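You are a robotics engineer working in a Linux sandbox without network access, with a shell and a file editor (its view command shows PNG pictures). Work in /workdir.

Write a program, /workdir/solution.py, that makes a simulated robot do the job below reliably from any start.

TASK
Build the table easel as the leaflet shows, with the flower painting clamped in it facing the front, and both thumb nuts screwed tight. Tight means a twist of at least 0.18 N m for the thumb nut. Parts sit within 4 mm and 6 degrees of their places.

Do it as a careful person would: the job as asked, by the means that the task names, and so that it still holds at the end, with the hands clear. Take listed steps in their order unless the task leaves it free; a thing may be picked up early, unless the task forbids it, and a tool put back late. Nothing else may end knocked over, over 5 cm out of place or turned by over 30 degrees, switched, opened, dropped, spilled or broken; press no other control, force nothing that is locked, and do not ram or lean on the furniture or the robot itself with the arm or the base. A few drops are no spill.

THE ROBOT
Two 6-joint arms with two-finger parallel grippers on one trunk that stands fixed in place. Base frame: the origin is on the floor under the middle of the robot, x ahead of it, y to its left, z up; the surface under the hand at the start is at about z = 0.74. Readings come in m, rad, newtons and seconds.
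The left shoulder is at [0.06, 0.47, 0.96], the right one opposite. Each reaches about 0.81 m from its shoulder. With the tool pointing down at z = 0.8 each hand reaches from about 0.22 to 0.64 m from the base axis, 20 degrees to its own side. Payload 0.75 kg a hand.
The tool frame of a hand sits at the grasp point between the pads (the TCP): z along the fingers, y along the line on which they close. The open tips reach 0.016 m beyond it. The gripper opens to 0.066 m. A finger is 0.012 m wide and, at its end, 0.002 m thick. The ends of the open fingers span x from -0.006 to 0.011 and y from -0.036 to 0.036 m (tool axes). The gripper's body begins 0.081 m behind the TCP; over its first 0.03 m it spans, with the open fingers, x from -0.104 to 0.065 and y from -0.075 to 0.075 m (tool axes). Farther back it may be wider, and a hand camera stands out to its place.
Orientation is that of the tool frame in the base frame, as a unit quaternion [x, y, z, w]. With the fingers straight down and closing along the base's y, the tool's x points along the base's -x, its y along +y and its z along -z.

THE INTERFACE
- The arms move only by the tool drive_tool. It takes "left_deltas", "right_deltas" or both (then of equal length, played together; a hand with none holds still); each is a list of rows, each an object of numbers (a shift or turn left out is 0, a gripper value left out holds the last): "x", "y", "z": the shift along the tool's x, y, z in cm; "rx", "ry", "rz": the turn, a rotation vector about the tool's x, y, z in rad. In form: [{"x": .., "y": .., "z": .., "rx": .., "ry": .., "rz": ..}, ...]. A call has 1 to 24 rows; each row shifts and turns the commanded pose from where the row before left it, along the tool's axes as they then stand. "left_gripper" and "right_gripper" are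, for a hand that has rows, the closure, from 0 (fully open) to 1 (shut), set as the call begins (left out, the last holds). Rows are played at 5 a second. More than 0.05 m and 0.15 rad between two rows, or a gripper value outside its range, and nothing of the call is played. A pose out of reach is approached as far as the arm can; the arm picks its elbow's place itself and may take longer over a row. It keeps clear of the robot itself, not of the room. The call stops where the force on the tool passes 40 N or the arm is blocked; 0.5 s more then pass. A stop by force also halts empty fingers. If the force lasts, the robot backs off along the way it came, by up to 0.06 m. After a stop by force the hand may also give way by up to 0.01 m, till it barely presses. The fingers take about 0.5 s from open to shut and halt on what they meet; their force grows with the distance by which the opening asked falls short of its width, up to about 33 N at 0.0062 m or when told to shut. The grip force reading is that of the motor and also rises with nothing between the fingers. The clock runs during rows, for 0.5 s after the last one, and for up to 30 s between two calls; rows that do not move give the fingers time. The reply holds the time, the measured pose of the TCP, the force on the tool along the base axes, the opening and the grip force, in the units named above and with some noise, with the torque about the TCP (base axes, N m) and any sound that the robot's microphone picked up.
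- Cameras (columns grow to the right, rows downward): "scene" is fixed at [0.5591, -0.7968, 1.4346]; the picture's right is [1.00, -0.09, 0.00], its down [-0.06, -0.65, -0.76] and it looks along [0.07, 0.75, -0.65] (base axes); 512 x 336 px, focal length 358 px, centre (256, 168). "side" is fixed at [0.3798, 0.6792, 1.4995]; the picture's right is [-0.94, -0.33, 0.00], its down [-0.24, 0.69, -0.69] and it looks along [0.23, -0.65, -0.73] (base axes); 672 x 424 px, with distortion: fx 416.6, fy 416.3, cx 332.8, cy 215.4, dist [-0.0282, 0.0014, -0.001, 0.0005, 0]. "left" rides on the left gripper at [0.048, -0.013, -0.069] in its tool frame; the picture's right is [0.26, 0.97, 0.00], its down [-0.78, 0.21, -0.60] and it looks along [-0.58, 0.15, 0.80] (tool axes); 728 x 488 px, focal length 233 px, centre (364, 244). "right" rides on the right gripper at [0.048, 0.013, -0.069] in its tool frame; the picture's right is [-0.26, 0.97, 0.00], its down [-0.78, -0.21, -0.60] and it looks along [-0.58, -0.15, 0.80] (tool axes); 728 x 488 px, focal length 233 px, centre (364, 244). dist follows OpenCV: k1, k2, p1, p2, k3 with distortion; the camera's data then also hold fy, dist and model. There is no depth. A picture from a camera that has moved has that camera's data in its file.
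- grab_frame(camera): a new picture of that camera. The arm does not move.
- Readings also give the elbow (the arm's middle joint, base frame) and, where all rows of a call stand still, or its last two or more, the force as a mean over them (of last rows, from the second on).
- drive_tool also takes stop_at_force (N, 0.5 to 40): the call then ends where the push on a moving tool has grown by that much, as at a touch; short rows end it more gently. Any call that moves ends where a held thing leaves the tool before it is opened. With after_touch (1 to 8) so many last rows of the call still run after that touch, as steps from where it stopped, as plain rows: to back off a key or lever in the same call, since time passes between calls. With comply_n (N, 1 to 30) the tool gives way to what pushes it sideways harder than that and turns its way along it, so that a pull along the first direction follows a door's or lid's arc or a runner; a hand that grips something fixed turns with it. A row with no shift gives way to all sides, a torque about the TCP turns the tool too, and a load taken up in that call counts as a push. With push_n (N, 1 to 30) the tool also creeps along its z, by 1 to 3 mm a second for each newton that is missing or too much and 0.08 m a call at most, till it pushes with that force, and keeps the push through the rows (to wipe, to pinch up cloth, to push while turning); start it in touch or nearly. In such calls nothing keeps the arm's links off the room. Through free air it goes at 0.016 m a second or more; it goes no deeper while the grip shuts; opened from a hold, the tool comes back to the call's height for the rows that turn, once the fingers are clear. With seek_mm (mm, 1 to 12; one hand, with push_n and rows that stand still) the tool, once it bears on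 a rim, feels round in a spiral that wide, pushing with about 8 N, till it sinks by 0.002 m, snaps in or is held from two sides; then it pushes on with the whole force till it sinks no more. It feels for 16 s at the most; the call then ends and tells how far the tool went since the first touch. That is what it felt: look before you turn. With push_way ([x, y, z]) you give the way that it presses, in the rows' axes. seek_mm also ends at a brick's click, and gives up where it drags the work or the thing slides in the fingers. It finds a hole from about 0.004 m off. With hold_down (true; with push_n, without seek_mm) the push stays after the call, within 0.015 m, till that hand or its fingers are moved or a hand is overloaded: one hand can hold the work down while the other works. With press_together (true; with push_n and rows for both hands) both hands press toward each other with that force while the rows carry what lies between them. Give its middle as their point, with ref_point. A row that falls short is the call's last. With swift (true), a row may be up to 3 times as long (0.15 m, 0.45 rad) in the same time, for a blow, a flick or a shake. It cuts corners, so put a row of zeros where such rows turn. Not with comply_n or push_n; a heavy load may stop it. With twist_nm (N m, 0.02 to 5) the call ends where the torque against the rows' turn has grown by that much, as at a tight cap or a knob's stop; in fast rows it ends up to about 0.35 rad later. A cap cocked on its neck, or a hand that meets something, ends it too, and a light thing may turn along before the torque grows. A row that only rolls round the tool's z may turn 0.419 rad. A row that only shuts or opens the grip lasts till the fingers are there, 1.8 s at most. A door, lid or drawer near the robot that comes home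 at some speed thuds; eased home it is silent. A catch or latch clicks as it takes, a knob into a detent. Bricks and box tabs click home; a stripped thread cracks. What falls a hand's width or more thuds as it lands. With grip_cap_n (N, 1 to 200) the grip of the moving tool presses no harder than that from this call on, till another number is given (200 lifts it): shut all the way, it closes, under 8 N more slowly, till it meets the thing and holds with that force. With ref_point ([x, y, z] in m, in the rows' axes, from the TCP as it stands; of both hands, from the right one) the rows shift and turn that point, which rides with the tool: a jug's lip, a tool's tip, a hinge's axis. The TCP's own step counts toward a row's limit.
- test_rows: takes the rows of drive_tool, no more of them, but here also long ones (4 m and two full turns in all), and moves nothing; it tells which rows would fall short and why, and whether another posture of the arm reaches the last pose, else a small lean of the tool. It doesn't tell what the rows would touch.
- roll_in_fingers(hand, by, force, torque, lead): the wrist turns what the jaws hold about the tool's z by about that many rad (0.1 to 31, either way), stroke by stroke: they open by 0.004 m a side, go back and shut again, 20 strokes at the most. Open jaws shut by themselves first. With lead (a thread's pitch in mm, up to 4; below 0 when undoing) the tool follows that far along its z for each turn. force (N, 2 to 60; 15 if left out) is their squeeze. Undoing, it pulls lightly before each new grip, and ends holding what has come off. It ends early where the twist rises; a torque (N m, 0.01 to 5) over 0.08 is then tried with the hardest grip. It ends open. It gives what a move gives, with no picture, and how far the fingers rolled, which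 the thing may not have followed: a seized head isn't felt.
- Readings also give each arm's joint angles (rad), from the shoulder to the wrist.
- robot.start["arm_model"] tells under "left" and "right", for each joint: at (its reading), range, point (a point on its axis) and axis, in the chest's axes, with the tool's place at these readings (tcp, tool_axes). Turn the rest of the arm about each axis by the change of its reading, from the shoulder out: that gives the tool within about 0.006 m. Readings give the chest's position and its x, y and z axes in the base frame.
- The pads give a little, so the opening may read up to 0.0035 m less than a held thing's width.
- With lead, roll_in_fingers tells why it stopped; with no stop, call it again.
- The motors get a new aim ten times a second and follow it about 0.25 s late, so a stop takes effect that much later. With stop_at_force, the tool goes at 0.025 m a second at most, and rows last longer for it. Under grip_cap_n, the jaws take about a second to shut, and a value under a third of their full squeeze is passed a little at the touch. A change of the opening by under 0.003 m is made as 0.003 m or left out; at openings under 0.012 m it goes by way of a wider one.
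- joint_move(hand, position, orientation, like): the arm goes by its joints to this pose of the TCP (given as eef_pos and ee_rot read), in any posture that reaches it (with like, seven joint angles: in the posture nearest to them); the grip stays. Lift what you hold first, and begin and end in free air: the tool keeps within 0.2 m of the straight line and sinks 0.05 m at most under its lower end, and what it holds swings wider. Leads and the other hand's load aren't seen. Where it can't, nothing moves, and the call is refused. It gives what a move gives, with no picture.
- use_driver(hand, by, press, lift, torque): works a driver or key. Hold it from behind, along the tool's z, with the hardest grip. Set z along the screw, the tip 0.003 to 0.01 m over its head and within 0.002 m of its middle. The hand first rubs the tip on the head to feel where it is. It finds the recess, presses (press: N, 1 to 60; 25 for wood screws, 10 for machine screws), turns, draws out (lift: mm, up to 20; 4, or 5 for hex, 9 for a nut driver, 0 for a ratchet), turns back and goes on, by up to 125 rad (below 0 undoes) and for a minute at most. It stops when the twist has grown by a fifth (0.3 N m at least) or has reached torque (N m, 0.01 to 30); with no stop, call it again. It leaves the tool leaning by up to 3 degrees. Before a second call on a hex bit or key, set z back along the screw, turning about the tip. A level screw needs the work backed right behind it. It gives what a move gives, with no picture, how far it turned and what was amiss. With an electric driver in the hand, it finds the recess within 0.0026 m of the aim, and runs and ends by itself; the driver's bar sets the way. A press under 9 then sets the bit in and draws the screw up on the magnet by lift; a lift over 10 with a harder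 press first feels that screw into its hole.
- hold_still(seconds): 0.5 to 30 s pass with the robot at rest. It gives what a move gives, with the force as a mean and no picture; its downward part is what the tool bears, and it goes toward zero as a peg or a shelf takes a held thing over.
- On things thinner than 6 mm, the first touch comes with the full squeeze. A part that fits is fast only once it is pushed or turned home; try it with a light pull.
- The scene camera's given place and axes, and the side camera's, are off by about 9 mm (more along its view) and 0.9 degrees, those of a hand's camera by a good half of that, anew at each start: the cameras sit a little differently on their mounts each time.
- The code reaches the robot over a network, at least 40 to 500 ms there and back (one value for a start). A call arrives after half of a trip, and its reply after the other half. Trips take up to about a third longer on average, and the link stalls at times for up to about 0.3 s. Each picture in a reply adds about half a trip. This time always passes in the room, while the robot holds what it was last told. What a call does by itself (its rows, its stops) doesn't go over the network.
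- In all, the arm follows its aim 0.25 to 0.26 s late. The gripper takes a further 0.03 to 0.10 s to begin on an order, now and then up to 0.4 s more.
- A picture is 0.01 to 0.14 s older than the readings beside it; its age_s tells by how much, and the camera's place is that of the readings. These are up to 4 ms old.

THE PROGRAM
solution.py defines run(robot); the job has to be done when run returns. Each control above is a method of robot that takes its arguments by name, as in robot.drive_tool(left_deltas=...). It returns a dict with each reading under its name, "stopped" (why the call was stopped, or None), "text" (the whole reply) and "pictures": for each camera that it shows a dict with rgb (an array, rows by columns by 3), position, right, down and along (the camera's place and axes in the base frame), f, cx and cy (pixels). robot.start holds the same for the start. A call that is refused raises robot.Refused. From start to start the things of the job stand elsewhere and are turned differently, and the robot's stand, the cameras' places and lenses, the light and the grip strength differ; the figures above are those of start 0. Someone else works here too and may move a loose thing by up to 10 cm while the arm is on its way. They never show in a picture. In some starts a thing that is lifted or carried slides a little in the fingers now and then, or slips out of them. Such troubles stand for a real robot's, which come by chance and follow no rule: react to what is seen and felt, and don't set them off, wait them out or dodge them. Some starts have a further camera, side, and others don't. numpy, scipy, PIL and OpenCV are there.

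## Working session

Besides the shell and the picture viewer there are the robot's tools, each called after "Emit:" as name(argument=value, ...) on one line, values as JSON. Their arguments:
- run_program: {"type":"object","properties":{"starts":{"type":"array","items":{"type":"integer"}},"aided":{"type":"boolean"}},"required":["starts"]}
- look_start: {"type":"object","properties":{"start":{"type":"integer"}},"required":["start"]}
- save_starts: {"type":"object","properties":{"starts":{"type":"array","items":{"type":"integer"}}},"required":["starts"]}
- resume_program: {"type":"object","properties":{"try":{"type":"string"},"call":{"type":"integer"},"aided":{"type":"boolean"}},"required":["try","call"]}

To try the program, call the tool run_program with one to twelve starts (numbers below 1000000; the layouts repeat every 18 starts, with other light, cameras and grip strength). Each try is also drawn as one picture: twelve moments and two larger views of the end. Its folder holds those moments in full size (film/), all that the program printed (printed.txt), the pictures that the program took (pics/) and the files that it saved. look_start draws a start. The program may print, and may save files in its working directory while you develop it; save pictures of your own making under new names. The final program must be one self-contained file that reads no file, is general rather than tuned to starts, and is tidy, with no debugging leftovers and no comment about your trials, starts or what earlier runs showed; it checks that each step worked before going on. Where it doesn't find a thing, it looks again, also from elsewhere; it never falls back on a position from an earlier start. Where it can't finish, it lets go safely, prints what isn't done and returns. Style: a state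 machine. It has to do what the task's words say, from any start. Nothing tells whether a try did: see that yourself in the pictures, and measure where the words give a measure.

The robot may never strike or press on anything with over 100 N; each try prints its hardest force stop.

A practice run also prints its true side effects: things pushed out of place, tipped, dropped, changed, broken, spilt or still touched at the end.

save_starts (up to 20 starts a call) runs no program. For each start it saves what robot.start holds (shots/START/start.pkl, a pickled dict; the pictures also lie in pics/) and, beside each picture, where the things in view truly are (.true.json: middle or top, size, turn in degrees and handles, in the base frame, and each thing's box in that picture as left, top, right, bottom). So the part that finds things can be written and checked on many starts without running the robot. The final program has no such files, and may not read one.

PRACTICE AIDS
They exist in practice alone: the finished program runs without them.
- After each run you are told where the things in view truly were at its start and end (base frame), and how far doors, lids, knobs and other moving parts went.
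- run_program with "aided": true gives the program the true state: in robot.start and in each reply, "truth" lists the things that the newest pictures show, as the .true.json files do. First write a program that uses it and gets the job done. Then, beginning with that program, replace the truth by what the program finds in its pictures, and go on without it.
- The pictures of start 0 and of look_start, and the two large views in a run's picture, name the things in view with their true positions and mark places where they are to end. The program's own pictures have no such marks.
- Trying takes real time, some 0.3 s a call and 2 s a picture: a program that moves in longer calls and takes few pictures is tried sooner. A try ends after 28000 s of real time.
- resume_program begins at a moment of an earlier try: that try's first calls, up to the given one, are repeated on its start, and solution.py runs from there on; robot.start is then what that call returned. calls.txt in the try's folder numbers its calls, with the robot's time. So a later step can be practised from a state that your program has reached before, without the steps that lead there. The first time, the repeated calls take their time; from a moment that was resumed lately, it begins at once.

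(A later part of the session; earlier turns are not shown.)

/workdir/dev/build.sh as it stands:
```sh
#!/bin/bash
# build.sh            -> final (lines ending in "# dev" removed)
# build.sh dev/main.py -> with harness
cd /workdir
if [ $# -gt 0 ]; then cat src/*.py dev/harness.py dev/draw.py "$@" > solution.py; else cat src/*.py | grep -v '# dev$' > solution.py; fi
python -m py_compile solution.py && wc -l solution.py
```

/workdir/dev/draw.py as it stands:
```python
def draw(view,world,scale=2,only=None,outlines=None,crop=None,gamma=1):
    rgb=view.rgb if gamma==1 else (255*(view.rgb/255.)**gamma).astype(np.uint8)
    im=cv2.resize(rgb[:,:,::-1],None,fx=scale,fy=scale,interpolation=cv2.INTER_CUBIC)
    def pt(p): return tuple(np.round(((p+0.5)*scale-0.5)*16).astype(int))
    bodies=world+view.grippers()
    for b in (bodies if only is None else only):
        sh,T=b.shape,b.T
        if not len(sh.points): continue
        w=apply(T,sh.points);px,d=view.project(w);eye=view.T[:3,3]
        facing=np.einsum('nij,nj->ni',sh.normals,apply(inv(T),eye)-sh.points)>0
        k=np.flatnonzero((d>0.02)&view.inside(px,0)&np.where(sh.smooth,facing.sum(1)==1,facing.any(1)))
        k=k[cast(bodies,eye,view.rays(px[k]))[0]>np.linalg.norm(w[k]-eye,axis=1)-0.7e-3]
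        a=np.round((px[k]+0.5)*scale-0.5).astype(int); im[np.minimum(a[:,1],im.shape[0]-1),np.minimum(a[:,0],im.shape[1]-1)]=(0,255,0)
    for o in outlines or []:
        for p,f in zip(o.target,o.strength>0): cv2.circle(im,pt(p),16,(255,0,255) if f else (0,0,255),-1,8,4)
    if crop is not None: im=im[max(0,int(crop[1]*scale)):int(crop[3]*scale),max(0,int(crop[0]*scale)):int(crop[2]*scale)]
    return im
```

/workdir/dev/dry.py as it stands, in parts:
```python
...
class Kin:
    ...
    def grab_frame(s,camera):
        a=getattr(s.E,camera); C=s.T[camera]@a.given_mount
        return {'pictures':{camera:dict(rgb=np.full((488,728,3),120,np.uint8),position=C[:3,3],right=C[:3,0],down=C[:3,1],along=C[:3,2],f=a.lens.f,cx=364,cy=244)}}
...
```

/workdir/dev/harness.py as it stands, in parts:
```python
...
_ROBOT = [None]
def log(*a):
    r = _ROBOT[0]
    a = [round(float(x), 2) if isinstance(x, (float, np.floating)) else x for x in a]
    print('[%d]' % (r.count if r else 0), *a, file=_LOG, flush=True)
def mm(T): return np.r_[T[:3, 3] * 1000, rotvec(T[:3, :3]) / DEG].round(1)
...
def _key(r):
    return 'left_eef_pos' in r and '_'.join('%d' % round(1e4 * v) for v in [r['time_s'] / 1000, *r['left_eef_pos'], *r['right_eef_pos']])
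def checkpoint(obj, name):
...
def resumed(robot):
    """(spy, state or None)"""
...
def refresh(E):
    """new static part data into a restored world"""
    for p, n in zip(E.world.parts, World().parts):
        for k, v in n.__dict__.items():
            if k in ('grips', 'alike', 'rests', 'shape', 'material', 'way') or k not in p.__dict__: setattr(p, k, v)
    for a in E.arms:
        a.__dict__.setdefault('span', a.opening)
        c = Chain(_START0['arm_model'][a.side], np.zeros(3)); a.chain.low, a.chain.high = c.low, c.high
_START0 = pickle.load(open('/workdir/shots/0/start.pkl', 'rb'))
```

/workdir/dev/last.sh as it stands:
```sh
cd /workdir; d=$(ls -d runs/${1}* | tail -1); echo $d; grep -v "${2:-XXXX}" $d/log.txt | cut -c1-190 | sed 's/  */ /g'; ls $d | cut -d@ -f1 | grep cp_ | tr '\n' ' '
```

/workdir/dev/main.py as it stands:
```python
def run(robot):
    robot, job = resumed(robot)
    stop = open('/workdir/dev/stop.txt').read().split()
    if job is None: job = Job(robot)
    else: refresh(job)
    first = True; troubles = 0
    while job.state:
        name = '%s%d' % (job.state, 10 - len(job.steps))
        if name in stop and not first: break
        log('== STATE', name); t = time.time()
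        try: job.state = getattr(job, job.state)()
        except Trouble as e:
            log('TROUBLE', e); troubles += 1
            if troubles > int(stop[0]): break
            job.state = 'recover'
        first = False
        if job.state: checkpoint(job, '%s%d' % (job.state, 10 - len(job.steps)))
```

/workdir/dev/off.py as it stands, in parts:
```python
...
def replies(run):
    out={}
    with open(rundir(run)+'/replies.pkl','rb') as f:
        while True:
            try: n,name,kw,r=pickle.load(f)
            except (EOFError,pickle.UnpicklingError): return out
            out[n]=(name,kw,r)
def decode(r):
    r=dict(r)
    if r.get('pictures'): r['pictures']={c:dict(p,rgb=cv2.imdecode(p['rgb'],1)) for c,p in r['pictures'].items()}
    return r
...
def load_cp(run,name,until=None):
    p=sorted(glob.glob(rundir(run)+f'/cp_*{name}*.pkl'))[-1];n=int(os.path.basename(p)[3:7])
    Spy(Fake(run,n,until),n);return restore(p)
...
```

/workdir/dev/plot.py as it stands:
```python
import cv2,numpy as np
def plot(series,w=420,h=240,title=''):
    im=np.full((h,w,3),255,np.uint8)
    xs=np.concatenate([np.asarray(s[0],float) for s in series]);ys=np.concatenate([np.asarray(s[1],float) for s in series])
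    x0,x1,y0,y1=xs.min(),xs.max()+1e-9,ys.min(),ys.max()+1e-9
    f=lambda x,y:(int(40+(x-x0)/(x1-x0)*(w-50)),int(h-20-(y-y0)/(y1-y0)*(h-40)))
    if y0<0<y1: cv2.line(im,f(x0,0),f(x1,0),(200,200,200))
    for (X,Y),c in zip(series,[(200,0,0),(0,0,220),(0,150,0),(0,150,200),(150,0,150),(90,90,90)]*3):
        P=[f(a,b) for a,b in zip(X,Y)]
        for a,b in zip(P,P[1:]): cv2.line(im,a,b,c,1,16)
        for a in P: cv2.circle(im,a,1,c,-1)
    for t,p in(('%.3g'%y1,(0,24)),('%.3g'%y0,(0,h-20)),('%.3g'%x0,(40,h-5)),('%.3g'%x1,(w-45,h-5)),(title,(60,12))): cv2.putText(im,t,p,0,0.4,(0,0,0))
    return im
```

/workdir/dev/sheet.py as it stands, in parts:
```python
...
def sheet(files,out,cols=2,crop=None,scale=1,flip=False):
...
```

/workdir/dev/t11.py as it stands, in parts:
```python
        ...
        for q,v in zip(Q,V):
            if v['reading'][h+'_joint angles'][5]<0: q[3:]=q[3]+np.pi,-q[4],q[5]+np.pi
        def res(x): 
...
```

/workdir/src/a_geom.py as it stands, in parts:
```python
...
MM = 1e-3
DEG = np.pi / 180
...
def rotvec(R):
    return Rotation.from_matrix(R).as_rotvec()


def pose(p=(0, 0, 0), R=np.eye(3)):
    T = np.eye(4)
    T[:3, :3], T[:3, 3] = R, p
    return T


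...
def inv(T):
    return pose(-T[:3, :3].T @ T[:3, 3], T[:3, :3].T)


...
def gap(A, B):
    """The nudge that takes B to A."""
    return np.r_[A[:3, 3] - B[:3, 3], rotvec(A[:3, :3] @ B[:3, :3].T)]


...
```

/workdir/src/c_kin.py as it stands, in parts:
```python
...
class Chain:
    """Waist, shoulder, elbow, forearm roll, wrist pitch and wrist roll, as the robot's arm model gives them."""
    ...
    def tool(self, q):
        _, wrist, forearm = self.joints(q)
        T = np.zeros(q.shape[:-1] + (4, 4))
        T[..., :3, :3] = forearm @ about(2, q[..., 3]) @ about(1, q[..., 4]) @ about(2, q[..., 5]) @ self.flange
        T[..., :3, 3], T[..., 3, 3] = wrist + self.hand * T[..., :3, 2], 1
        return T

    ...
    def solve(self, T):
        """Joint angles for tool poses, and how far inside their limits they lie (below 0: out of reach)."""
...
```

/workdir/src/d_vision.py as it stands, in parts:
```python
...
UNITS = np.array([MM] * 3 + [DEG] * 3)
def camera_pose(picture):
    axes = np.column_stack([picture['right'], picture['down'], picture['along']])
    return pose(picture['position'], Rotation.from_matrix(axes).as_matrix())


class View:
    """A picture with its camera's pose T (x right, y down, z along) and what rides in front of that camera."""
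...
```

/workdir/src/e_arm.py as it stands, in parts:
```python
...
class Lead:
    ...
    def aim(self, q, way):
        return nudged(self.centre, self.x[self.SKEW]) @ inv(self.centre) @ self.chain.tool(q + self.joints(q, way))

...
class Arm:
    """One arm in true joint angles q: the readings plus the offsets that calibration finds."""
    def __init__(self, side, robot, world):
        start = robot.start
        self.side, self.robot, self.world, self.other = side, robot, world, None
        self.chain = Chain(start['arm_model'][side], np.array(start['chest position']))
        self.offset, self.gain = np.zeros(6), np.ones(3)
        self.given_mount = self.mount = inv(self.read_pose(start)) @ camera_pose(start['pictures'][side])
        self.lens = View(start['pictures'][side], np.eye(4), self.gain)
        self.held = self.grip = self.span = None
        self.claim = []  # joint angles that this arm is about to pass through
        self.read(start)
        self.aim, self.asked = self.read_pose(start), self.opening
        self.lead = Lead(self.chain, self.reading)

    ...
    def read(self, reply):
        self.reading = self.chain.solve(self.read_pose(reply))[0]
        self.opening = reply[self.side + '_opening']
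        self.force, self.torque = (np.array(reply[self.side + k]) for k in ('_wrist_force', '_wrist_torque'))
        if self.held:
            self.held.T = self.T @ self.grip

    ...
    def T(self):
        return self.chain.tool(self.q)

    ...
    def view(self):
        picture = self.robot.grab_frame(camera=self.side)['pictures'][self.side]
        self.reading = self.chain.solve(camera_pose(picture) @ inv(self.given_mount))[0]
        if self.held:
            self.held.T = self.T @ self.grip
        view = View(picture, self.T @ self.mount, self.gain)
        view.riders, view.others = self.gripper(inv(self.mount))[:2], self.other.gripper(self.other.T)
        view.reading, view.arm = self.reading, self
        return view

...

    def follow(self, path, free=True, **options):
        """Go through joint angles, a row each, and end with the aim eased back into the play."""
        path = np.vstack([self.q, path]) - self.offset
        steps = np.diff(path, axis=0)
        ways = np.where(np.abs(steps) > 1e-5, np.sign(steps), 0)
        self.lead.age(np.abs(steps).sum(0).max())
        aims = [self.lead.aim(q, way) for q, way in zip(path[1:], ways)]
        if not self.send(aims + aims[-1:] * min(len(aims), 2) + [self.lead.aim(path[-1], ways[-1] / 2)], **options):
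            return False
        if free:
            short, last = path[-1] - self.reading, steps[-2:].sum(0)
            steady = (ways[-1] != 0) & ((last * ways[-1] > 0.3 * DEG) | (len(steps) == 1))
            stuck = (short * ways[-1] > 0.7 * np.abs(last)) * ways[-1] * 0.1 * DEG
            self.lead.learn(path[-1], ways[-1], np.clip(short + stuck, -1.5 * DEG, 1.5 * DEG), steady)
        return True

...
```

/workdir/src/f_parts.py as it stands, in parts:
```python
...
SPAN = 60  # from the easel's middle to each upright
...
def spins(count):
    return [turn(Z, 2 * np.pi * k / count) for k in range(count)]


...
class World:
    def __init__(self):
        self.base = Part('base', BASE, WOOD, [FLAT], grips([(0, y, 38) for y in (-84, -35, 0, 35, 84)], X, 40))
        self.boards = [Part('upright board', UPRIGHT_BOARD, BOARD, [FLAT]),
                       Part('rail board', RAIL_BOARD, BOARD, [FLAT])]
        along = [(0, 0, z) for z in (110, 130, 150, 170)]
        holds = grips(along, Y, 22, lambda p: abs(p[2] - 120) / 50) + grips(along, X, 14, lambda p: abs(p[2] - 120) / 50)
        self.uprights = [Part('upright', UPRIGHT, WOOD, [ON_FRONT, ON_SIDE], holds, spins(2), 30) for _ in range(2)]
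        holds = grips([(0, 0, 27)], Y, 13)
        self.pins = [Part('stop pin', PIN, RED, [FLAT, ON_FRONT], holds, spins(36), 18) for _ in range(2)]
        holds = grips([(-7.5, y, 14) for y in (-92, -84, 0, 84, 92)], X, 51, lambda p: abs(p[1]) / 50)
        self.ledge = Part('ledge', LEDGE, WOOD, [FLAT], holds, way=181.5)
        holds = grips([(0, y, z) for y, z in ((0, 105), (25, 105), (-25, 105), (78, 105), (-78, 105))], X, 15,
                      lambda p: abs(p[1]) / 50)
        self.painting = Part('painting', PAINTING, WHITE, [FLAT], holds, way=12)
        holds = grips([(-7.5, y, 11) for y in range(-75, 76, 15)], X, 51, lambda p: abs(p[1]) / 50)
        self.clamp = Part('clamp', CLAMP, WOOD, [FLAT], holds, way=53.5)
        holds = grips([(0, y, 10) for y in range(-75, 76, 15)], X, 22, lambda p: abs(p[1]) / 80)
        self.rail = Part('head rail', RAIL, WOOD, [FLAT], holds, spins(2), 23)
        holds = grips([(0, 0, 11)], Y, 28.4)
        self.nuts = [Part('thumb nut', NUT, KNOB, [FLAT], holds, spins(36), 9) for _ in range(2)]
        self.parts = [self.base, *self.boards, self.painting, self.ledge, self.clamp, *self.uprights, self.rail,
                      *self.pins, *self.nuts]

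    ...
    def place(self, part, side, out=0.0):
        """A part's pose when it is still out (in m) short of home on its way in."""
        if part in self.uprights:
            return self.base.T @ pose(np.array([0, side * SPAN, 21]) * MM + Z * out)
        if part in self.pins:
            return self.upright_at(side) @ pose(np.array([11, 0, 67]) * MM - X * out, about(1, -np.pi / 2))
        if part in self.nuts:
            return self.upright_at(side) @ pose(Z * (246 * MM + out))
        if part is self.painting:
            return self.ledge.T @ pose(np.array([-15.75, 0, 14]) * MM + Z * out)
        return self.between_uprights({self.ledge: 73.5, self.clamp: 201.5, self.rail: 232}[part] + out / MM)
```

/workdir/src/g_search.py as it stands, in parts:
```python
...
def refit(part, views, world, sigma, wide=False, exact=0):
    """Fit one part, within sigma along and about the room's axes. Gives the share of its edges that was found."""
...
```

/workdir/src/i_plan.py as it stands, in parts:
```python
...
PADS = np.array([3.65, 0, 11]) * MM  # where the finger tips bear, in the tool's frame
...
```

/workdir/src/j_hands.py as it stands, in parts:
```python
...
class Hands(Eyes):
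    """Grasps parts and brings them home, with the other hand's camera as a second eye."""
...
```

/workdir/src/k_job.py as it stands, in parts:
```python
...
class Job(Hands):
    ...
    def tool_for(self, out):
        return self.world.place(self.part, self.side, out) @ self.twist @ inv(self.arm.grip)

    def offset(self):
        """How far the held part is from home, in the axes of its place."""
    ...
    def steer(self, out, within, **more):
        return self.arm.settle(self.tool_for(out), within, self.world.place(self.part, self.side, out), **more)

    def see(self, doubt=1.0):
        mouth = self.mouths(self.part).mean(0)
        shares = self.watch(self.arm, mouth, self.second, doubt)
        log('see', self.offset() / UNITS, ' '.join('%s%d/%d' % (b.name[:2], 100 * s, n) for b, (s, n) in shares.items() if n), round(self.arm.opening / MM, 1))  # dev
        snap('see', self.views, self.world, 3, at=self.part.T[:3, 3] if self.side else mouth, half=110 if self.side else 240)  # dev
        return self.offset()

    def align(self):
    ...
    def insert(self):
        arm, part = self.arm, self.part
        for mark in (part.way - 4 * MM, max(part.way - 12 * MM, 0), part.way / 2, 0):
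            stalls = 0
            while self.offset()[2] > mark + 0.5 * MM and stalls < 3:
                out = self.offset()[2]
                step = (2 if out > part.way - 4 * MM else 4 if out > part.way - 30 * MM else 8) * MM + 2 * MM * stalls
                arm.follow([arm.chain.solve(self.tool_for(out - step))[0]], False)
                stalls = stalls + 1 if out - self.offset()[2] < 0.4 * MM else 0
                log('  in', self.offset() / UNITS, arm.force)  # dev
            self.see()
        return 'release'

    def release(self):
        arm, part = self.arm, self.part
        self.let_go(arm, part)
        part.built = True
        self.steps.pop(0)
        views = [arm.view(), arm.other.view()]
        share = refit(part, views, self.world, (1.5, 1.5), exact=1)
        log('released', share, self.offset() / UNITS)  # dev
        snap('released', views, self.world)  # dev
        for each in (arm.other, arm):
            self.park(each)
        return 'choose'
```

```bash
cd /workdir && dev/last.sh 024_start2 '  in' | sed -n '15,200p' | grep -v 'STATE\|dragged\|reach\|at grasp' | cut -c1-150 | tail -32; cat dev/sheet.py
```

```text
[173] see [ 2. 1.1 29.2 0.1 -0.5 0.1] ba70/262 up78/284 20.9
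[178] released 0.7 [ 0.5 0.1 28.9 -0.1 -0.2 1.7]
[182] plan upright right 0.4 [ 0. 0. 130.] [-0. -0.8 -0.6 -1. 0.1 -0. 0.1 0.6 -0.8]
[194] shut 20.9 32.1
[196] hold 0.95 184 [ 0.2 -0.7 0.4 1.8 -0.1 -1.8]
[197] carry 0.09 1 [ 46.8 45.8 56.5 -36.6 33.3 -132.3]
[200] see [ 0.6 0.3 44.3 1.6 -0.4 -0. ] ba64/73 up81/40 up88/182 20.9
[204] see [-0.6 1.1 35.9 0.1 -0.5 0. ] ba64/65 up90/52 up90/183 20.9
[214] see [-0.6 2. 31.8 0.5 -0.1 -0.3] ba68/63 up82/44 up90/184 20.9
[231] see [-0.6 1.3 31.8 -0.1 0.1 0.5] ba63/65 up82/43 up89/184 20.9
[237] see [ 0. 2.1 32.2 0.4 0. 0.3] ba65/66 up86/42 up90/185 20.9
[249] see [-0.4 -1.1 27.1 -0.7 0.6 1.6] ba64/64 up80/37 up90/187 20.9
[253] see [-0.4 -0.9 27.5 -0.4 1.1 0.3] ba69/66 up73/31 up91/186 20.9
[257] see [-0.3 -1.4 28.1 -0.3 0.6 0. ] ba60/70 up92/36 up87/191 21.2
[261] see [-0.2 -1.1 27.9 -0. 0.7 -0.4] ba62/69 up89/36 up82/193 21.2
[266] released 0.73 [-0.7 -1. 27.2 1.4 -0.2 -0.1]
[268] plan stop pin right 1.3 [ 0. 0. 27.] [ 0.2 1. 0.1 1. -0.2 -0. -0. 0.1 -1. ]
[278] shut 11.5 32.0
[280] hold 0.6 37 [-0.7 0.4 0.4 1.8 -2.2 0.3]
[281] carry 1.18 12 [ 58.2 57.7 74.2 -145.6 43.3 -146.4]
[287] see [-2.5 4.2 31.8 0.3 2.7 1.7] ba94/182 up75/94 st55/26 11.5
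[295] see [-1.3 0.8 24.2 1.2 0.5 -0.1] ba96/146 up66/112 st54/21 11.5
[298] see [-1.3 0.3 21.3 0.9 0.6 -0. ] ba93/143 up74/117 st42/23 11.5
[315] see [-2.4 0.1 21. 1.2 1.3 0.2] ba97/142 up65/112 st42/25 11.5
[323] see [-1.4 0.3 21.2 0.7 0.4 -0. ] ba96/140 up71/111 st43/27 11.5
[331] see [-1. 3.8 17.5 1.4 -0.2 -0. ] ba97/144 up74/104 st44/26 11.5
[346] see [-3.3 5.6 10.2 1.4 -0.8 1.3] ba51/142 up27/98 st46/25 11.5
[348] see [ 0.1 4.6 16.4 2.6 1.6 -0. ] ba96/143 up49/103 st48/22 11.5
[362] see [13.1 6.5 -4.5 0.5 -1.3 0.1] ba2/136 up5/131 st52/20 11.5
[365] SOUND {'heard': 'thud, thud'}
[367] released 0.01 [12.1 7.8 -4.6 0.3 -1.4 0.1]
cp_0062_draw_base0 cp_0092_choose0 cp_0092_take0 cp_0104_carry0 cp_0111_align0 cp_0144_insert0 cp_0174_release0 cp_0182_choose1 cp_0182_take1 cp_0197_
import cv2,numpy as np,sys
def sheet(files,out,cols=2,crop=None,scale=1,flip=False):
    ims=[]
    for f in files:
        a=cv2.imread(f) if isinstance(f,str) else f
        if crop: a=a[crop[1]:crop[3],crop[0]:crop[2]]
        if flip: a=np.ascontiguousarray(a[::-1,::-1])
        if scale!=1: a=cv2.resize(a,None,fx=scale,fy=scale,interpolation=cv2.INTER_CUBIC if scale>1 else cv2.INTER_AREA)
        a=a.copy()
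        if isinstance(f,str): cv2.putText(a,f.split('/')[-1][:-4],(4,14),0,0.5,(0,255,255),1)
        ims.append(a)
    h=max(a.shape[0] for a in ims);w=max(a.shape[1] for a in ims)
    ims=[cv2.copyMakeBorder(a,0,h-a.shape[0],0,w-a.shape[1],0) for a in ims]
    while len(ims)%cols: ims.append(np.zeros_like(ims[0]))
    cv2.imwrite(out,np.vstack([np.hstack(ims[i:i+cols]) for i in range(0,len(ims),cols)]))
```

```bash
cd /workdir && cat > dev/show.py <<'E'
"""show.py run cols width n1 n2 .. : contact sheet of the snaps with those call numbers -> v/a.png"""
import sys,glob,cv2; sys.path.insert(0,'/workdir/dev')
from sheet import sheet
d=sorted(glob.glob(f'/workdir/runs/{sys.argv[1]}*'))[-1]
fs=[f for n in sys.argv[4:] for f in sorted(glob.glob(f'{d}/{int(n):04d}_*.jpg'))]
sheet(fs,'/workdir/v/a.png',int(sys.argv[2]))
a=cv2.imread('/workdir/v/a.png'); k=int(sys.argv[3])/a.shape[1]
if k<1: cv2.imwrite('/workdir/v/a.png',cv2.resize(a,None,fx=k,fy=k,interpolation=cv2.INTER_AREA))
E
sed -i 's/im\[np.minimum(a\[:,1\],im.shape\[0\]-1),np.minimum(a\[:,0\],im.shape\[1\]-1)\]=(0,255,0)/[cv2.circle(im,(int(x),int(y)),1 if scale>1 else 0,(0,255,0),-1) for x,y in a]/' dev/draw.py
dev/last.sh 024_start2 | awk -F'[][]' '$2>108 && $2<160' | cut -c1-100| head -32; python dev/show.py 024_start2 2 1600 143 173 178 323
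```

```text
[111] == STATE align0
[113] see [ 0.1 1.1 46.5 0.1 0.3 -0.2] ba72/261 up76/302 20.9
[125] see [ 0.4 1.9 32.6 -0.1 0.1 0.3] ba72/257 up70/306 20.9
[131] see [ 0.1 2.2 32.7 -0.1 0.3 0.5] ba72/257 up70/304 20.9
[137] see [-0. 1.5 32.2 0.2 0.3 0.1] ba72/257 up73/309 20.9
[143] see [-0.3 2. 32.5 0.1 0.4 0.6] ba74/257 up73/327 20.9
[144] == STATE insert0
[145] in [-0.3 -2.1 32.3 0. 0.1 -0.2] [ 0. 0. -0.6]
[146] in [ 0.5 0.1 31.6 0.5 -0.3 -0. ] [-0.6 1.3 -0.9]
[147] in [-0.5 -1.4 31. 0. 0.1 -0.2] [-2.4 -4.4 0.1]
[148] in [-0.4 -0.7 31.2 0.1 0.1 -0. ] [-2.6 -3.7 -0.3]
[149] in [-0.4 -0.3 30.1 0.1 0.1 0. ] [-2.9 -4. 1.4]
[150] in [-0.5 -0.5 29.8 0. 0.1 -0. ] [-2.4 -3.8 -0.1]
[151] in [-0.2 -0.2 28.9 0. 0.1 -0. ] [-2.4 -5. 0.8]
[152] in [ 0.2 -0.2 28.8 0. -0.1 -0.1] [ 0.3 0.4 -0.2]
[153] in [ 0.6 0.1 28.7 0.1 -0.2 0. ] [-2.7 -3.8 1.3]
[154] in [ 1.1 0.8 28.5 0.3 -0.5 -0. ] [1.7 2.9 0.7]
[156] see [ 1.1 2.9 30.2 0.2 -0.5 0.1] ba72/258 up79/326 20.9
[157] in [-0.4 -0.8 30.6 0. -0.1 0.1] [-0.7 -0.9 0.9]
[158] in [-0.4 -2.1 28.9 -0.2 -0.1 -0.2] [-1.1 -3.6 0.5]
[159] in [-0.5 -1.8 29. -0.1 -0. -0.2] [-1.5 -3.3 1.7]
```

View /workdir/v/a.png

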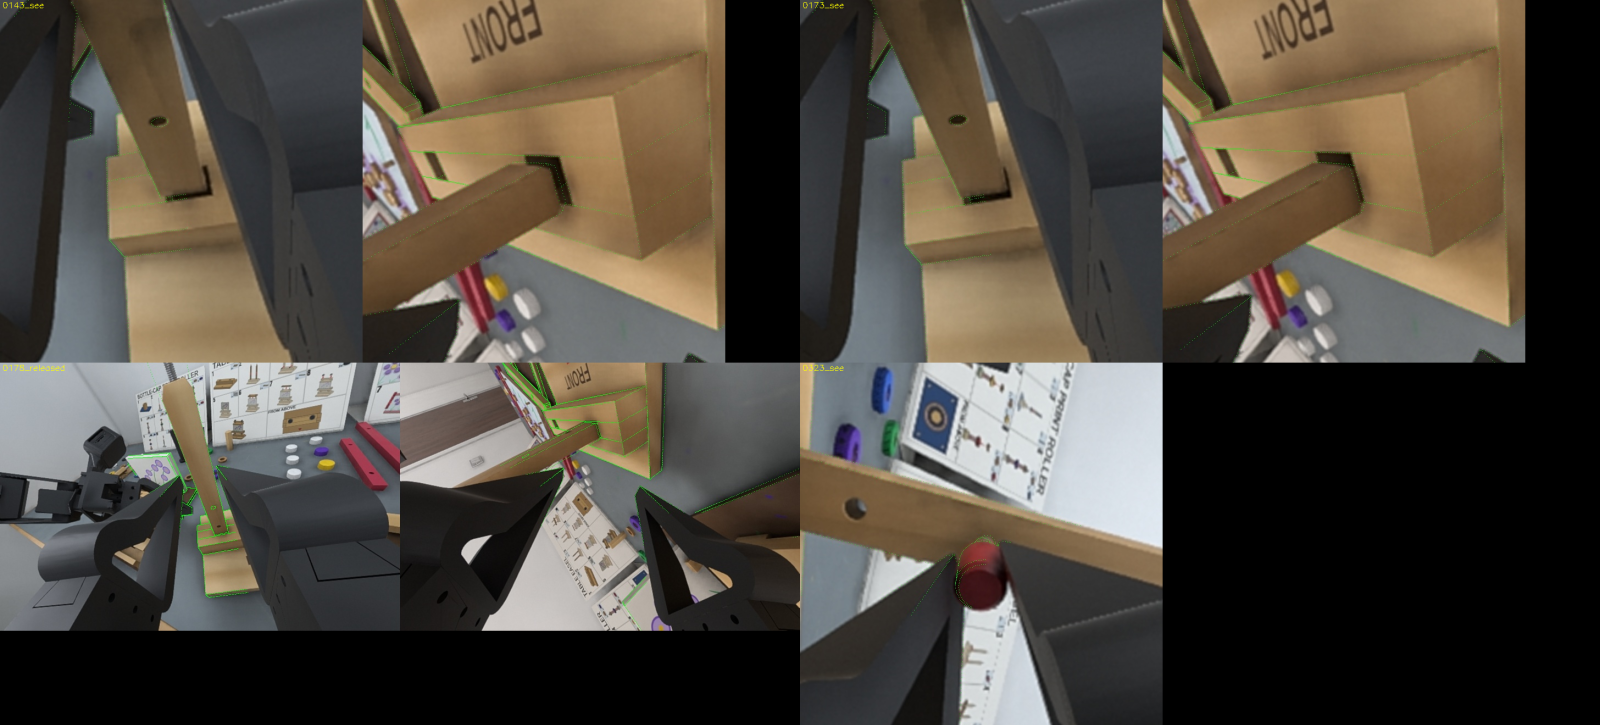

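```bash
cd /workdir && cat > /tmp/a.py <<'E'
exec(open('/workdir/dev/off.py').read())
E=load_cp('024_start2','align0',144)
a=E.arm
of=Arm.follow
def f(s,path,free=True,**k):
    q0=s.q; r=of(s,path,free,**k)
    print(_ROBOT[0].count,'got',((s.q-q0)/DEG).round(1),'off',(E.offset()/UNITS).round(1)); return r
Arm.follow=f
ow=Hands.watch
def w(s,*x,**k):
    b=s.world.base.T; g=s.arm.grip; r=ow(s,*x,**k)
    print('   base',gap(s.world.base.T,b)/UNITS,'grip',mm(pose(-PADS) @ s.arm.grip @ inv(g) @ pose(PADS))); return r
Hands.watch=w
def snap(*a,**k): pass
try: E.align()
except Done as e: print(e)
print(a.q/DEG, a.offset/DEG)
E
python /tmp/a.py | sed 's/  */ /g' | cut -c1-150 | tail -24
```

```text
121 got [ 0. 0. 0.2 -0.5 0.1 0.8] off [-0.3 0.5 33.9 0.5 0.5 -0.1]
122 got [-0. -0.1 0.2 -0.7 -0.1 0.5] off [ 0.1 0.7 34.5 0.3 0.2 0.2]
123 got [-0. -0.1 0. 0.2 -0. -0.5] off [-0.1 -0.1 34.7 0. 0.3 0.2]
 base [-0.6 -0.4 1.3 -0.1 0.1 -0. ] grip [-0.6 0. 0. 0.1 -0.1 -0.1]
[125] see [ 0.4 1.9 32.6 -0.1 0.1 0.3] ba72/257 up70/306 20.9
126 got [-0.2 -0.3 0.4 0.2 0.7 -0.3] off [ 0.9 -3.6 34.2 -0.3 0. -0.5]
127 got [-0. -0. -0. 0. -1.3 -0.2] off [-0.3 0.2 32.3 -0.3 0.6 0.6]
128 got [-0. -0. 0.1 -0.4 0.4 0.9] off [ 0.6 0.2 33.4 0.2 0.2 0.3]
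129 got [ 0. 0. -0.1 0.2 -0.1 -0.5] off [ 0.4 -0.2 33.1 -0.2 0.3 0.4]
 base [ 0. -0.3 -0. -0. -0. -0. ] grip [-0.1 0. -0. -0. -0. 0. ]
[131] see [ 0.1 2.2 32.7 -0.1 0.3 0.5] ba72/257 up70/304 20.9
132 got [-0.2 -0.3 0.1 0.6 0.8 -0.7] off [ 1.3 -3.8 35.7 -0.3 0.1 -0.6]
133 got [ 0. 0. 0.6 -1.3 -1. 1.7] off [-0.1 1.1 32.1 0.2 0.3 0.5]
134 got [ 0. -0. -0. 0.5 0.1 -0.1] off [-0.6 1. 31.6 0.4 0.5 0.3]
135 got [-0. -0.1 0. -0.3 0.2 -0.1] off [ 0.2 -0.5 33. 0.1 0.3 0.2]
 base [-0.1 0.2 0.3 -0. 0. -0. ] grip [ 0. 0. -0. 0.1 0. 0. ]
[137] see [-0. 1.5 32.2 0.2 0.3 0.1] ba72/257 up73/309 20.9
138 got [-0.2 -0.3 0.4 -0.2 -0.1 -0.6] off [ 0.6 -2.5 33.7 -0.5 0.2 0.2]
139 got [ 0. 0. -0.1 0.7 -0.2 0.2] off [-0.5 -0.3 32.2 0.2 0.6 0.1]
140 got [-0. -0.1 0.1 -0.2 -0.1 0.1] off [-0.4 -0.3 32.7 0.1 0.6 0.2]
141 got [-0. -0.1 0.2 -0.4 -0.1 0.4] off [-0.3 -0.2 32.8 0.1 0.5 0.4]
 base [ 0.2 -0.1 0.1 0. 0. -0. ] grip [-0. 0. -0.1 0.2 -0. -0. ]
[143] see [-0.3 2. 32.5 0.1 0.4 0.6] ba74/257 up73/327 20.9
[ 59.3 60.3 50.6 -105.6 36.3 -65.2] [-0.6 -0.5 0.6 1.9 -0.5 -4.3]
```

```bash
cd /workdir && cat > /tmp/a.py <<'E'
exec(open('/workdir/dev/off.py').read())
R=replies('024_start2'); s='right'
def rp(r): return pose(r[s+'_eef_pos'],Rotation.from_quat(r[s+'_ee_rot']).as_matrix())
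st=R[0][2]; M0=inv(rp(st))@camera_pose(st['pictures'][s]); print(mm(M0), st['pictures'][s]['position'], st['pictures'][s]['right'])
last=st;k=0
for n in sorted(R):
    name,kw,r=R[n]
    if 'time_s' in r: last=r
    elif s in r.get('pictures',{}):
        k+=1
        if k%3==0 and n<260:
            C=camera_pose(r['pictures'][s]); print(n,mm(inv(M0)@inv(rp(last))@C), 'world',gap(C@inv(M0),rp(last))/UNITS,r['pictures'][s].get('age_s'))
E
python /tmp/a.py | sed 's/  */ /g' | cut -c1-150 | tail -24
```

```text
[ 47.9 13.6 -69. -25.7 -33.3 100.9] [ 0.3 -0.1 1.1] [ 0.3 1. -0. ]
19 [-1.3 1. 1. -0. -0.1 -0.1] world [ 0. 2. 0.2 0.1 -0.1 0. ] 0.039
44 [-1.7 0.1 1. -0. -0.1 -0.1] world [-1.3 1.7 0.1 0.1 0. 0.1] 0.038
61 [-1.1 1.7 0.4 -0. -0. 0. ] world [-0. 2.1 -0.1 0.1 -0. 0. ] 0.024
103 [-0.4 1. 0.9 0. -0.1 -0.1] world [ 1. 1. 0. -0.1 -0.1 -0. ] 0.023
130 [-1.6 1.1 0.4 0. -0.1 -0. ] world [-1.2 1.7 -0.5 0.1 -0. 0.1] 0.025
155 [-2. 1. 0.5 -0. -0. -0.1] world [-1.1 2. -0.4 -0. -0. 0.1] 0.048
172 [-1.8 1.1 0.5 -0. 0.1 -0. ] world [-1.1 1.7 -0.6 -0.1 -0. -0. ] 0.034
192 [-0.1 0.4 1.1 -0.1 -0.2 -0.1] world [ 0.7 1. 0.1 -0. -0.2 -0.1] 0.019
204 [-1.8 0.8 0.5 0.1 0. -0. ] world [-0.9 1.7 -0.3 -0. -0.1 -0. ] 0.032
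237 [-1.7 0.6 0.4 0.1 -0.1 -0.1] world [-0.7 1.7 -0.1 0. -0.1 0.1] 0.034
257 [-2. 1. 0.5 0. -0.1 -0.1] world [-1.1 2.1 -0.2 0.1 -0. 0.1] 0.03
```

```bash
cd /workdir && cat > /tmp/a.py <<'E'
exec(open('/workdir/dev/off.py').read())
np.set_printoptions(precision=2)
for run in ('024_start2','024_start4'):
  R=replies(run); st=R[0][2]
  for s in ('left','right'):
    def rp(r): return pose(r[s+'_eef_pos'],Rotation.from_quat(r[s+'_ee_rot']).as_matrix())
    ch=Chain(st['arm_model'][s],np.array(st['chest position']))
    last=st;D=[]
    for n in sorted(R):
        name,kw,r=R[n]
        if 'time_s' in r: last=r
        if s in (r.get('pictures') or {}): D.append((rp(last),camera_pose(r['pictures'][s]),ch.tool(np.array(last[s+'_joint angles'])[ch.USED]*ch.sign)))
    for nm,i,j in (('eef->cam',0,1),('fk->cam',2,1),('fk->eef',2,0)):
        A=np.vstack([np.c_[np.eye(3),d[i][:3,:3]] for d in D]); y=np.concatenate([d[j][:3,3]-d[i][:3,3] for d in D])
        x=np.linalg.lstsq(A,y,rcond=None)[0]; print(run,s,nm,x/MM,'rms',((A@x-y).reshape(-1,3).std(0)/MM), 'rot',np.std([rotvec(d[i][:3,:3].T@d[j][:3,:3]) for d in D],0)/DEG)
E
python /tmp/a.py | sed 's/  */ /g' | cut -c1-150 | tail -24
```

```text
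024_start2 left eef->cam [ 0.41 -0.42 0.61 47.77 -12.75 -69.34] rms [0.14 0.19 0.14] rot [0.05 0.06 0.05]
024_start2 left fk->cam [ 0.45 -0.55 0.44 47.79 -12.73 -69.44] rms [0.23 0.22 0.32] rot [0.06 0.06 0.06]
024_start2 left fk->eef [ 0.06 -0.14 -0.17 -0.05 0.05 -0.17] rms [0.24 0.34 0.31] rot [0.05 0.07 0.06]
024_start2 right eef->cam [ -0.37 1.06 -0.47 47.81 12.66 -69.34] rms [0.15 0.17 0.16] rot [0.07 0.09 0.06]
024_start2 right fk->cam [ -0.38 0.95 -0.36 47.86 12.72 -69.25] rms [0.29 0.3 0.41] rot [0.07 0.09 0.07]
024_start2 right fk->eef [-0.01 -0.12 0.13 -0. -0.01 0.07] rms [0.26 0.29 0.43] rot [0.08 0.06 0.07]
024_start4 left eef->cam [ -0.27 -0.54 0.56 47.91 -12.74 -69.39] rms [0.17 0.13 0.13] rot [0.09 0.07 0.04]
024_start4 left fk->cam [ -0.27 -0.44 0.36 47.84 -12.73 -69.53] rms [0.19 0.2 0.38] rot [0.09 0.08 0.06]
024_start4 left fk->eef [ 0.04 0.08 -0.3 -0.11 0.05 -0.27] rms [0.26 0.29 0.43] rot [0.09 0.06 0.06]
024_start4 right eef->cam [ 0.93 0.6 -0.49 47.77 12.62 -69.37] rms [0.14 0.16 0.17] rot [0.08 0.07 0.06]
024_start4 right fk->cam [ 0.82 0.71 -0.66 47.84 12.63 -69.4 ] rms [0.24 0.29 0.41] rot [0.11 0.07 0.08]
024_start4 right fk->eef [-0.11 0.1 -0.17 0.05 -0.02 -0.06] rms [0.23 0.29 0.48] rot [0.06 0.07 0.07]
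```

```bash
cd /workdir
python - <<'E'
p='src/e_arm.py'; s=open(p).read()
s=s.replace("""        picture = self.robot.grab_frame(camera=self.side)['pictures'][self.side]
        self.reading = self.chain.solve(camera_pose(picture) @ inv(self.given_mount))[0]
        if self.held:
            self.held.T = self.T @ self.grip
        view = View(picture, self.T @ self.mount, self.gain)
""","""        view = View(self.robot.grab_frame(camera=self.side)['pictures'][self.side], self.T @ self.mount, self.gain)
""")
open(p,'w').write(s)
p='src/f_parts.py'; s=open(p).read()
s=s.replace("holds, spins(2), 30) for","holds, spins(2), 43.5) for").replace("np.array([0, side * SPAN, 21])","np.array([0, side * SPAN, 7.5])")
open(p,'w').write(s)
p='src/k_job.py'; s=open(p).read()
s=s.replace("max(part.way - 12 * MM, 0), part.way / 2, 0)","max(part.way - 12 * MM, 0), 0)")
s=s.replace("share = refit(part, views, self.world, (1.5, 1.5), exact=1)","part.T = self.world.place(part, self.side) @ self.twist if part in self.world.uprights else part.T\n        share = refit(part, views, self.world, (1.5, 1.5), exact=1)")
open(p,'w').write(s)
E
dev/build.sh dev/main.py
```

```text
1681 solution.py
```

Emit:
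run_program(starts=[4,2])

```text
start 4: the program ran to its end; ended at 635 s after 319 calls; force stops 0; side effects: none; picture: runs/025_start4/film.png
truly, at the start (base frame, m): easel upright middle [0.507, -0.223, 0.763], turned -177.0 degrees; stop pin middle [0.397, -0.106, 0.765], turned 139.0 degrees; easel upright middle [0.571, -0.22, 0.763], turned -177.0 degrees; stop pin middle [0.466, -0.168, 0.765], turned 30.0 degrees; easel ledge middle [0.412, 0.295, 0.761], turned -93.0 degrees; flower painting middle [0.608, 0.284, 0.808], turned -93.0 degrees; canvas clamp middle [0.493, 0.291, 0.757], turned -93.0 degrees; head rail middle [0.559, 0.287, 0.755], turned -93.0 degrees; thumb nut middle [0.419, -0.237, 0.756], turned -135.0 degrees; thumb nut middle [0.409, -0.378, 0.754], turned 119.0 degrees; upright board middle [0.499, -0.223, 0.754], turned -87.0 degrees; easel base middle [0.544, 0.045, 0.765], turned -90.0 degrees; rail board middle [0.503, 0.29, 0.754], turned -93.0 degrees
truly, at the end (base frame, m): easel upright middle [0.514, 0.113, 0.875], turned -75.0 degrees; stop pin middle [0.397, -0.106, 0.765], turned 139.0 degrees; easel upright middle [0.546, -0.003, 0.875], turned -75.0 degrees; stop pin middle [0.445, 0.11, 0.768], turned 100.0 degrees; easel ledge middle [0.412, 0.295, 0.761], turned -93.0 degrees; flower painting middle [0.608, 0.284, 0.808], turned -93.0 degrees; canvas clamp middle [0.493, 0.291, 0.757], turned -93.0 degrees; head rail middle [0.559, 0.287, 0.755], turned -93.0 degrees; thumb nut middle [0.419, -0.237, 0.756], turned -135.0 degrees; thumb nut middle [0.409, -0.378, 0.754], turned 119.0 degrees; rail board middle [0.503, 0.29, 0.754], turned -93.0 degrees; upright board middle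 [0.499, -0.223, 0.754], turned -87.0 degrees

start 2: the program ran to its end; ended at 671 s after 312 calls; force stops 0; side effects: none; picture: runs/025_start2/film.png
truly, at the start (base frame, m): easel upright middle [0.551, -0.224, 0.763], turned 176.0 degrees; stop pin middle [0.433, -0.296, 0.757], turned -103.0 degrees; easel upright middle [0.615, -0.228, 0.763], turned 176.0 degrees; stop pin middle [0.44, -0.35, 0.765], turned 61.0 degrees; easel ledge middle [0.487, 0.348, 0.761], turned -94.0 degrees; flower painting middle [0.682, 0.336, 0.808], turned -94.0 degrees; canvas clamp middle [0.568, 0.343, 0.757], turned -94.0 degrees; head rail middle [0.634, 0.339, 0.755], turned -94.0 degrees; thumb nut middle [0.463, -0.251, 0.756], turned -36.0 degrees; thumb nut middle [0.475, -0.312, 0.756], turned 86.0 degrees; rail board middle [0.578, 0.342, 0.754], turned -94.0 degrees; upright board middle [0.543, -0.223, 0.754], turned -94.0 degrees; easel base middle [0.594, 0.045, 0.765], turned -90.0 degrees
truly, at the end (base frame, m): easel upright middle [0.563, 0.116, 0.875], turned -72.0 degrees; stop pin middle [0.433, -0.296, 0.757], turned -103.0 degrees; easel upright middle [0.601, 0.002, 0.875], turned -73.0 degrees; stop pin middle [0.504, 0.114, 0.768], turned -91.0 degrees; easel ledge middle [0.487, 0.348, 0.761], turned -94.0 degrees; flower painting middle [0.682, 0.336, 0.808], turned -94.0 degrees; canvas clamp middle [0.568, 0.343, 0.757], turned -94.0 degrees; head rail middle [0.634, 0.339, 0.755], turned -94.0 degrees; thumb nut middle [0.463, -0.251, 0.756], turned -36.0 degrees; thumb nut middle [0.475, -0.312, 0.756], turned 86.0 degrees; rail board middle [0.578, 0.342, 0.754], turned -94.0 degrees; upright board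 middle [0.543, -0.223, 0.754], turned -94.0 degrees
```

```bash
cd /workdir && dev/last.sh 025_start2 | awk -F'[][]' '$2>100' | grep -v 'STATE\|reach\|at grasp' | awk -F'[][]' '$2>222 || !/ in /' | cut -c1-100| head -64
```

```text
[101] hold 0.96 200 [-0.1 0.3 0.3 1.5 0.2 -0.3]
[102] carry 0.45 0 [ 58.9 58.2 46.9 -85.6 33.6 -84.9]
[111] see [ 0.8 -0.4 57.1 0. 0.4 -1.4] ba74/276 up75/276 20.9
[117] see [ 0.2 -0. 49.3 -0.4 -0.1 -0.5] ba75/269 up75/290 20.9
[122] see [-0.5 -0.1 43.5 -0.5 0.1 -0.3] ba73/269 up73/295 20.9
[126] see [ 0.1 -0.6 40.9 -0.1 -0.1 0. ] ba73/271 up78/271 20.9
[133] see [ 0.1 -0.7 31.6 0.1 0.1 0.1] ba74/272 up77/272 20.9
[146] see [-0.1 -0.3 1. -0.1 0.5 0.5] ba75/273 up81/258 20.9
[151] released 0.87 [ 0.1 -0.3 1.1 -0. -0. 1.5]
[155] plan upright right 0.5 [ 0. 0. 130.] [-0. -0.8 -0.6 -1. 0.1 -0. 0.1 0.6 -0.8]
[163] shut 20.9 31.9
[165] hold 0.91 181 [ 0.3 0.7 0.5 1.6 -0.1 -1.3]
[166] carry 0.14 1 [ 46.5 46.6 55.1 -35.1 32.9 -135.1]
[169] see [-0.7 -2.9 57.6 1.5 -0.2 -0.1] ba66/68 up67/62 up86/187 20.9
[186] see [ 0.8 -0.3 50.1 0. -1.2 0.2] ba63/66 up94/52 up88/183 20.9
[203] see [-0.3 -0.2 45.9 -0. -0.3 0.4] ba65/63 up91/46 up88/182 20.9
[214] see [-0.5 -1.2 41.9 -0.6 0.8 1.1] ba63/63 up93/41 up89/186 20.9
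[218] see [-0.4 -1.2 41.4 -0.4 1.3 0.7] ba67/62 up88/33 up89/189 20.9
[222] see [-0.3 -1.3 41.5 -0.3 1. -0. ] ba66/65 up92/39 up89/190 20.9
[227] released 0.14 [ 1.9 -4.1 -0.1 -0.7 -0.7 -0.1]
[229] plan stop pin right 1.7 [ 0. 0. 27.] [-0.2 1. 0.2 1. 0.2 -0. -0.1 0.2 -1. ]
[237] shut 11.5 32.1
[239] hold 0.59 36 [ 0.4 -0.1 0.3 0.5 -3.1 0.6]
[240] carry 1.53 31 [ 55.7 58.6 74.3 -152.2 33.3 -150.9]
[250] see [-0.8 -0.3 34.3 -2.2 3.6 1.2] ba71/396 up82/191 up85/151 st67/56 11.5
[268] see [ 0. -0.4 24.4 -0.8 0.7 0.4] ba70/389 up78/184 up88/136 st59/58 11.5
[274] see [ 0. 0.4 20. -0.4 -0.5 0.1] ba69/391 up75/176 up88/135 st55/60 11.5
[276] in [ 1.5 2.1 18.1 0. -0.1 -0.1] [ 0. -1.3 -0.6]
[277] in [-0.2 3.1 17.5 0.4 -0.1 -0.2] [-3.6 -2.2 1.1]
[278] in [-1.2 3.2 17.2 0.4 0.1 0.1] [-2.7 -3.6 2.8]
[279] in [-0.9 3.6 15.4 0.4 0.1 0. ] [-4.1 -3.6 0.3]
[280] in [-0.5 3.6 15.3 0.6 0. 0.2] [-1.5 0.5 -2. ]
[281] in [-0.4 3.6 13.8 0.2 0.1 -0.1] [-3.3 -3.5 1.1]
[283] see [-0.1 1.5 18.3 1.2 -0.6 -0.4] ba70/392 up75/136 up87/126 st58/52 11.5
[284] in [-2.4 2.5 18.7 0.3 0.3 -0.1] [-1.4 -1.8 1.3]
[285] in [-2.4 3.2 18. 0.4 0.3 0.1] [-3.5 -4. 1.6]
[286] in [-0.1 3.2 17.5 0.3 -0.2 0. ] [-0.6 0.5 -1.2]
[287] in [-0.6 3.2 17.4 0.3 0. 0.1] [-2.1 -2.5 -1.2]
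[288] in [-0.3 4. 15.3 0.4 -0.1 0.1] [-4.6 -3.8 1.9]
[289] in [-0.4 4.2 14.9 0.4 0.2 -0.2] [-2.3 -2.9 -1. ]
[290] in [-0.5 4.9 12.2 0.6 0. -0. ] [-4.1 -4. 1. ]
[291] in [-0.2 4.9 11.1 0.6 0. -0. ] [-4.2 -3. 0.7]
[292] in [ 0.1 4.8 9. 0.5 -0.1 -0.2] [-3.8 -4.8 1.2]
[293] in [-0.5 5. 7. 0.6 0.1 -0.2] [-3.9 -4.6 2.5]
[294] in [-0.6 4.3 5.1 0.2 0. 0.1] [-3.9 -3.3 1.8]
[296] see [-2.9 4.5 2.5 0.1 -1.3 0.5] ba21/348 up0/126 up0/58 st38/44 11.5
[297] in [-3.1 5. 1.2 0.4 0.2 0. ] [-2.5 -1.6 -0.6]
[298] in [-2. 3.5 -0.3 0.3 0.2 0.2] [-0.1 -0.1 -1.8]
[300] see [-3.5 3.2 -0.2 -0.8 -0.6 0.6] ba28/346 up0/127 up0/48 st39/45 11.5
[305] released 0.12 [-6.3 0.8 0.3 -0.1 -1.3 0.6]
```

```bash
cd /workdir && ls runs/025_start2 | grep cp_ | cut -d@ -f1 | tr '\n' ' '; python - <<'E'
p='src/e_arm.py'; s=open(p).read()
s=s.replace("def follow(self, path, free=True, **options):","def follow(self, path, free=True, ease=True, **options):")
s=s.replace("aims + aims[-1:] * min(len(aims), 2) + [self.lead.aim(path[-1], ways[-1] / 2)], **options)","aims + aims[-1:] * min(len(aims), 2) + [self.lead.aim(path[-1], ways[-1] / 2)] * ease, **options)")
open(p,'w').write(s)
E
cat > dev/e4.py <<'E'
def run(robot):
    robot, job = resumed(robot); refresh(job); arm = job.arm
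    job.see(2.0)
    def go(out, ease): arm.follow([arm.chain.solve(job.tool_for(out * MM))[0]], True, ease); return job.offset()[:3] / MM - [0, 0, out]
    for ease in (True, False):
        for step in (2, 4):
            E = []
            for rep in range(6):
                go(26 + 3 * step, True)
                E.append([go(26 + k * step, ease) for k in (2, 1, 0)])
            E = np.array(E); log('run', ease, step, 'mean', E.mean(0).round(1).tolist(), 'rms lat', np.sqrt((E[..., :2] ** 2).sum(-1).mean(0)), 'sd', E.std(0).round(1).tolist())
    E = []
    for rep in range(8):
        n = robot.count; job.steer(30 * MM, (0.7, 0.7, 1.5, 1.5, 1.5, 5), tries=16); n = robot.count - n
        E.append([*go(26, True), n])
    log('settle+step', np.array(E).round(1).tolist())
E
dev/build.sh dev/e4.py
```

```text
cp_0063_draw_base0 cp_0085_choose0 cp_0085_take0 cp_0102_carry0 cp_0109_align0 cp_0123_insert0 cp_0147_release0 cp_0155_choose1 cp_0155_take1 cp_0166_carry1 cp_0168_align1 cp_0204_insert1 cp_0223_release1 cp_0229_choose2 cp_0229_take2 cp_0240_carry2 cp_0248_align2 cp_0275_insert2 cp_0301_release2 cp_0312_choose3 1680 solution.py
```

Emit:
resume_program(try="025_start2", call=248)

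```text
start 2: the program ran to its end; ended at 778 s after 158 calls; force stops 0; side effects: easel pin2 is still touched; picture: runs/026_start2/film.png
truly, at the start (base frame, m): easel upright middle [0.551, -0.224, 0.763], turned 176.0 degrees; stop pin middle [0.433, -0.296, 0.757], turned -103.0 degrees; easel upright middle [0.615, -0.228, 0.763], turned 176.0 degrees; stop pin middle [0.44, -0.35, 0.765], turned 61.0 degrees; easel ledge middle [0.487, 0.348, 0.761], turned -94.0 degrees; flower painting middle [0.682, 0.336, 0.808], turned -94.0 degrees; canvas clamp middle [0.568, 0.343, 0.757], turned -94.0 degrees; head rail middle [0.634, 0.339, 0.755], turned -94.0 degrees; thumb nut middle [0.463, -0.251, 0.756], turned -36.0 degrees; thumb nut middle [0.475, -0.312, 0.756], turned 86.0 degrees; rail board middle [0.578, 0.342, 0.754], turned -94.0 degrees; upright board middle [0.543, -0.223, 0.754], turned -94.0 degrees; easel base middle [0.594, 0.045, 0.765], turned -90.0 degrees
truly, at the end (base frame, m): easel upright middle [0.548, 0.104, 0.875], turned -65.0 degrees; stop pin middle [0.433, -0.296, 0.757], turned -103.0 degrees; easel upright middle [0.599, -0.005, 0.875], turned -65.0 degrees; stop pin middle [0.519, 0.089, 0.815], turned 121.0 degrees; easel ledge middle [0.487, 0.348, 0.761], turned -94.0 degrees; flower painting middle [0.682, 0.336, 0.808], turned -94.0 degrees; canvas clamp middle [0.568, 0.343, 0.757], turned -94.0 degrees; head rail middle [0.634, 0.339, 0.755], turned -94.0 degrees; thumb nut middle [0.463, -0.251, 0.756], turned -36.0 degrees; thumb nut middle [0.475, -0.312, 0.756], turned 86.0 degrees; easel base middle [0.569, 0.048, 0.765], turned -65.0 degrees; rail board middle [0.578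, 0.342, 0.754], turned -94.0 degrees; white bottle cap middle [0.759, -0.019, 0.746], turned 77.0 degrees; violet bottle cap middle [0.731, -0.084, 0.746], turned -21.0 degrees; violet print cap middle [0.759, 0.185, 0.746], turned -90.0 degrees; upright board middle [0.543, -0.223, 0.754], turned -94.0 degrees
```

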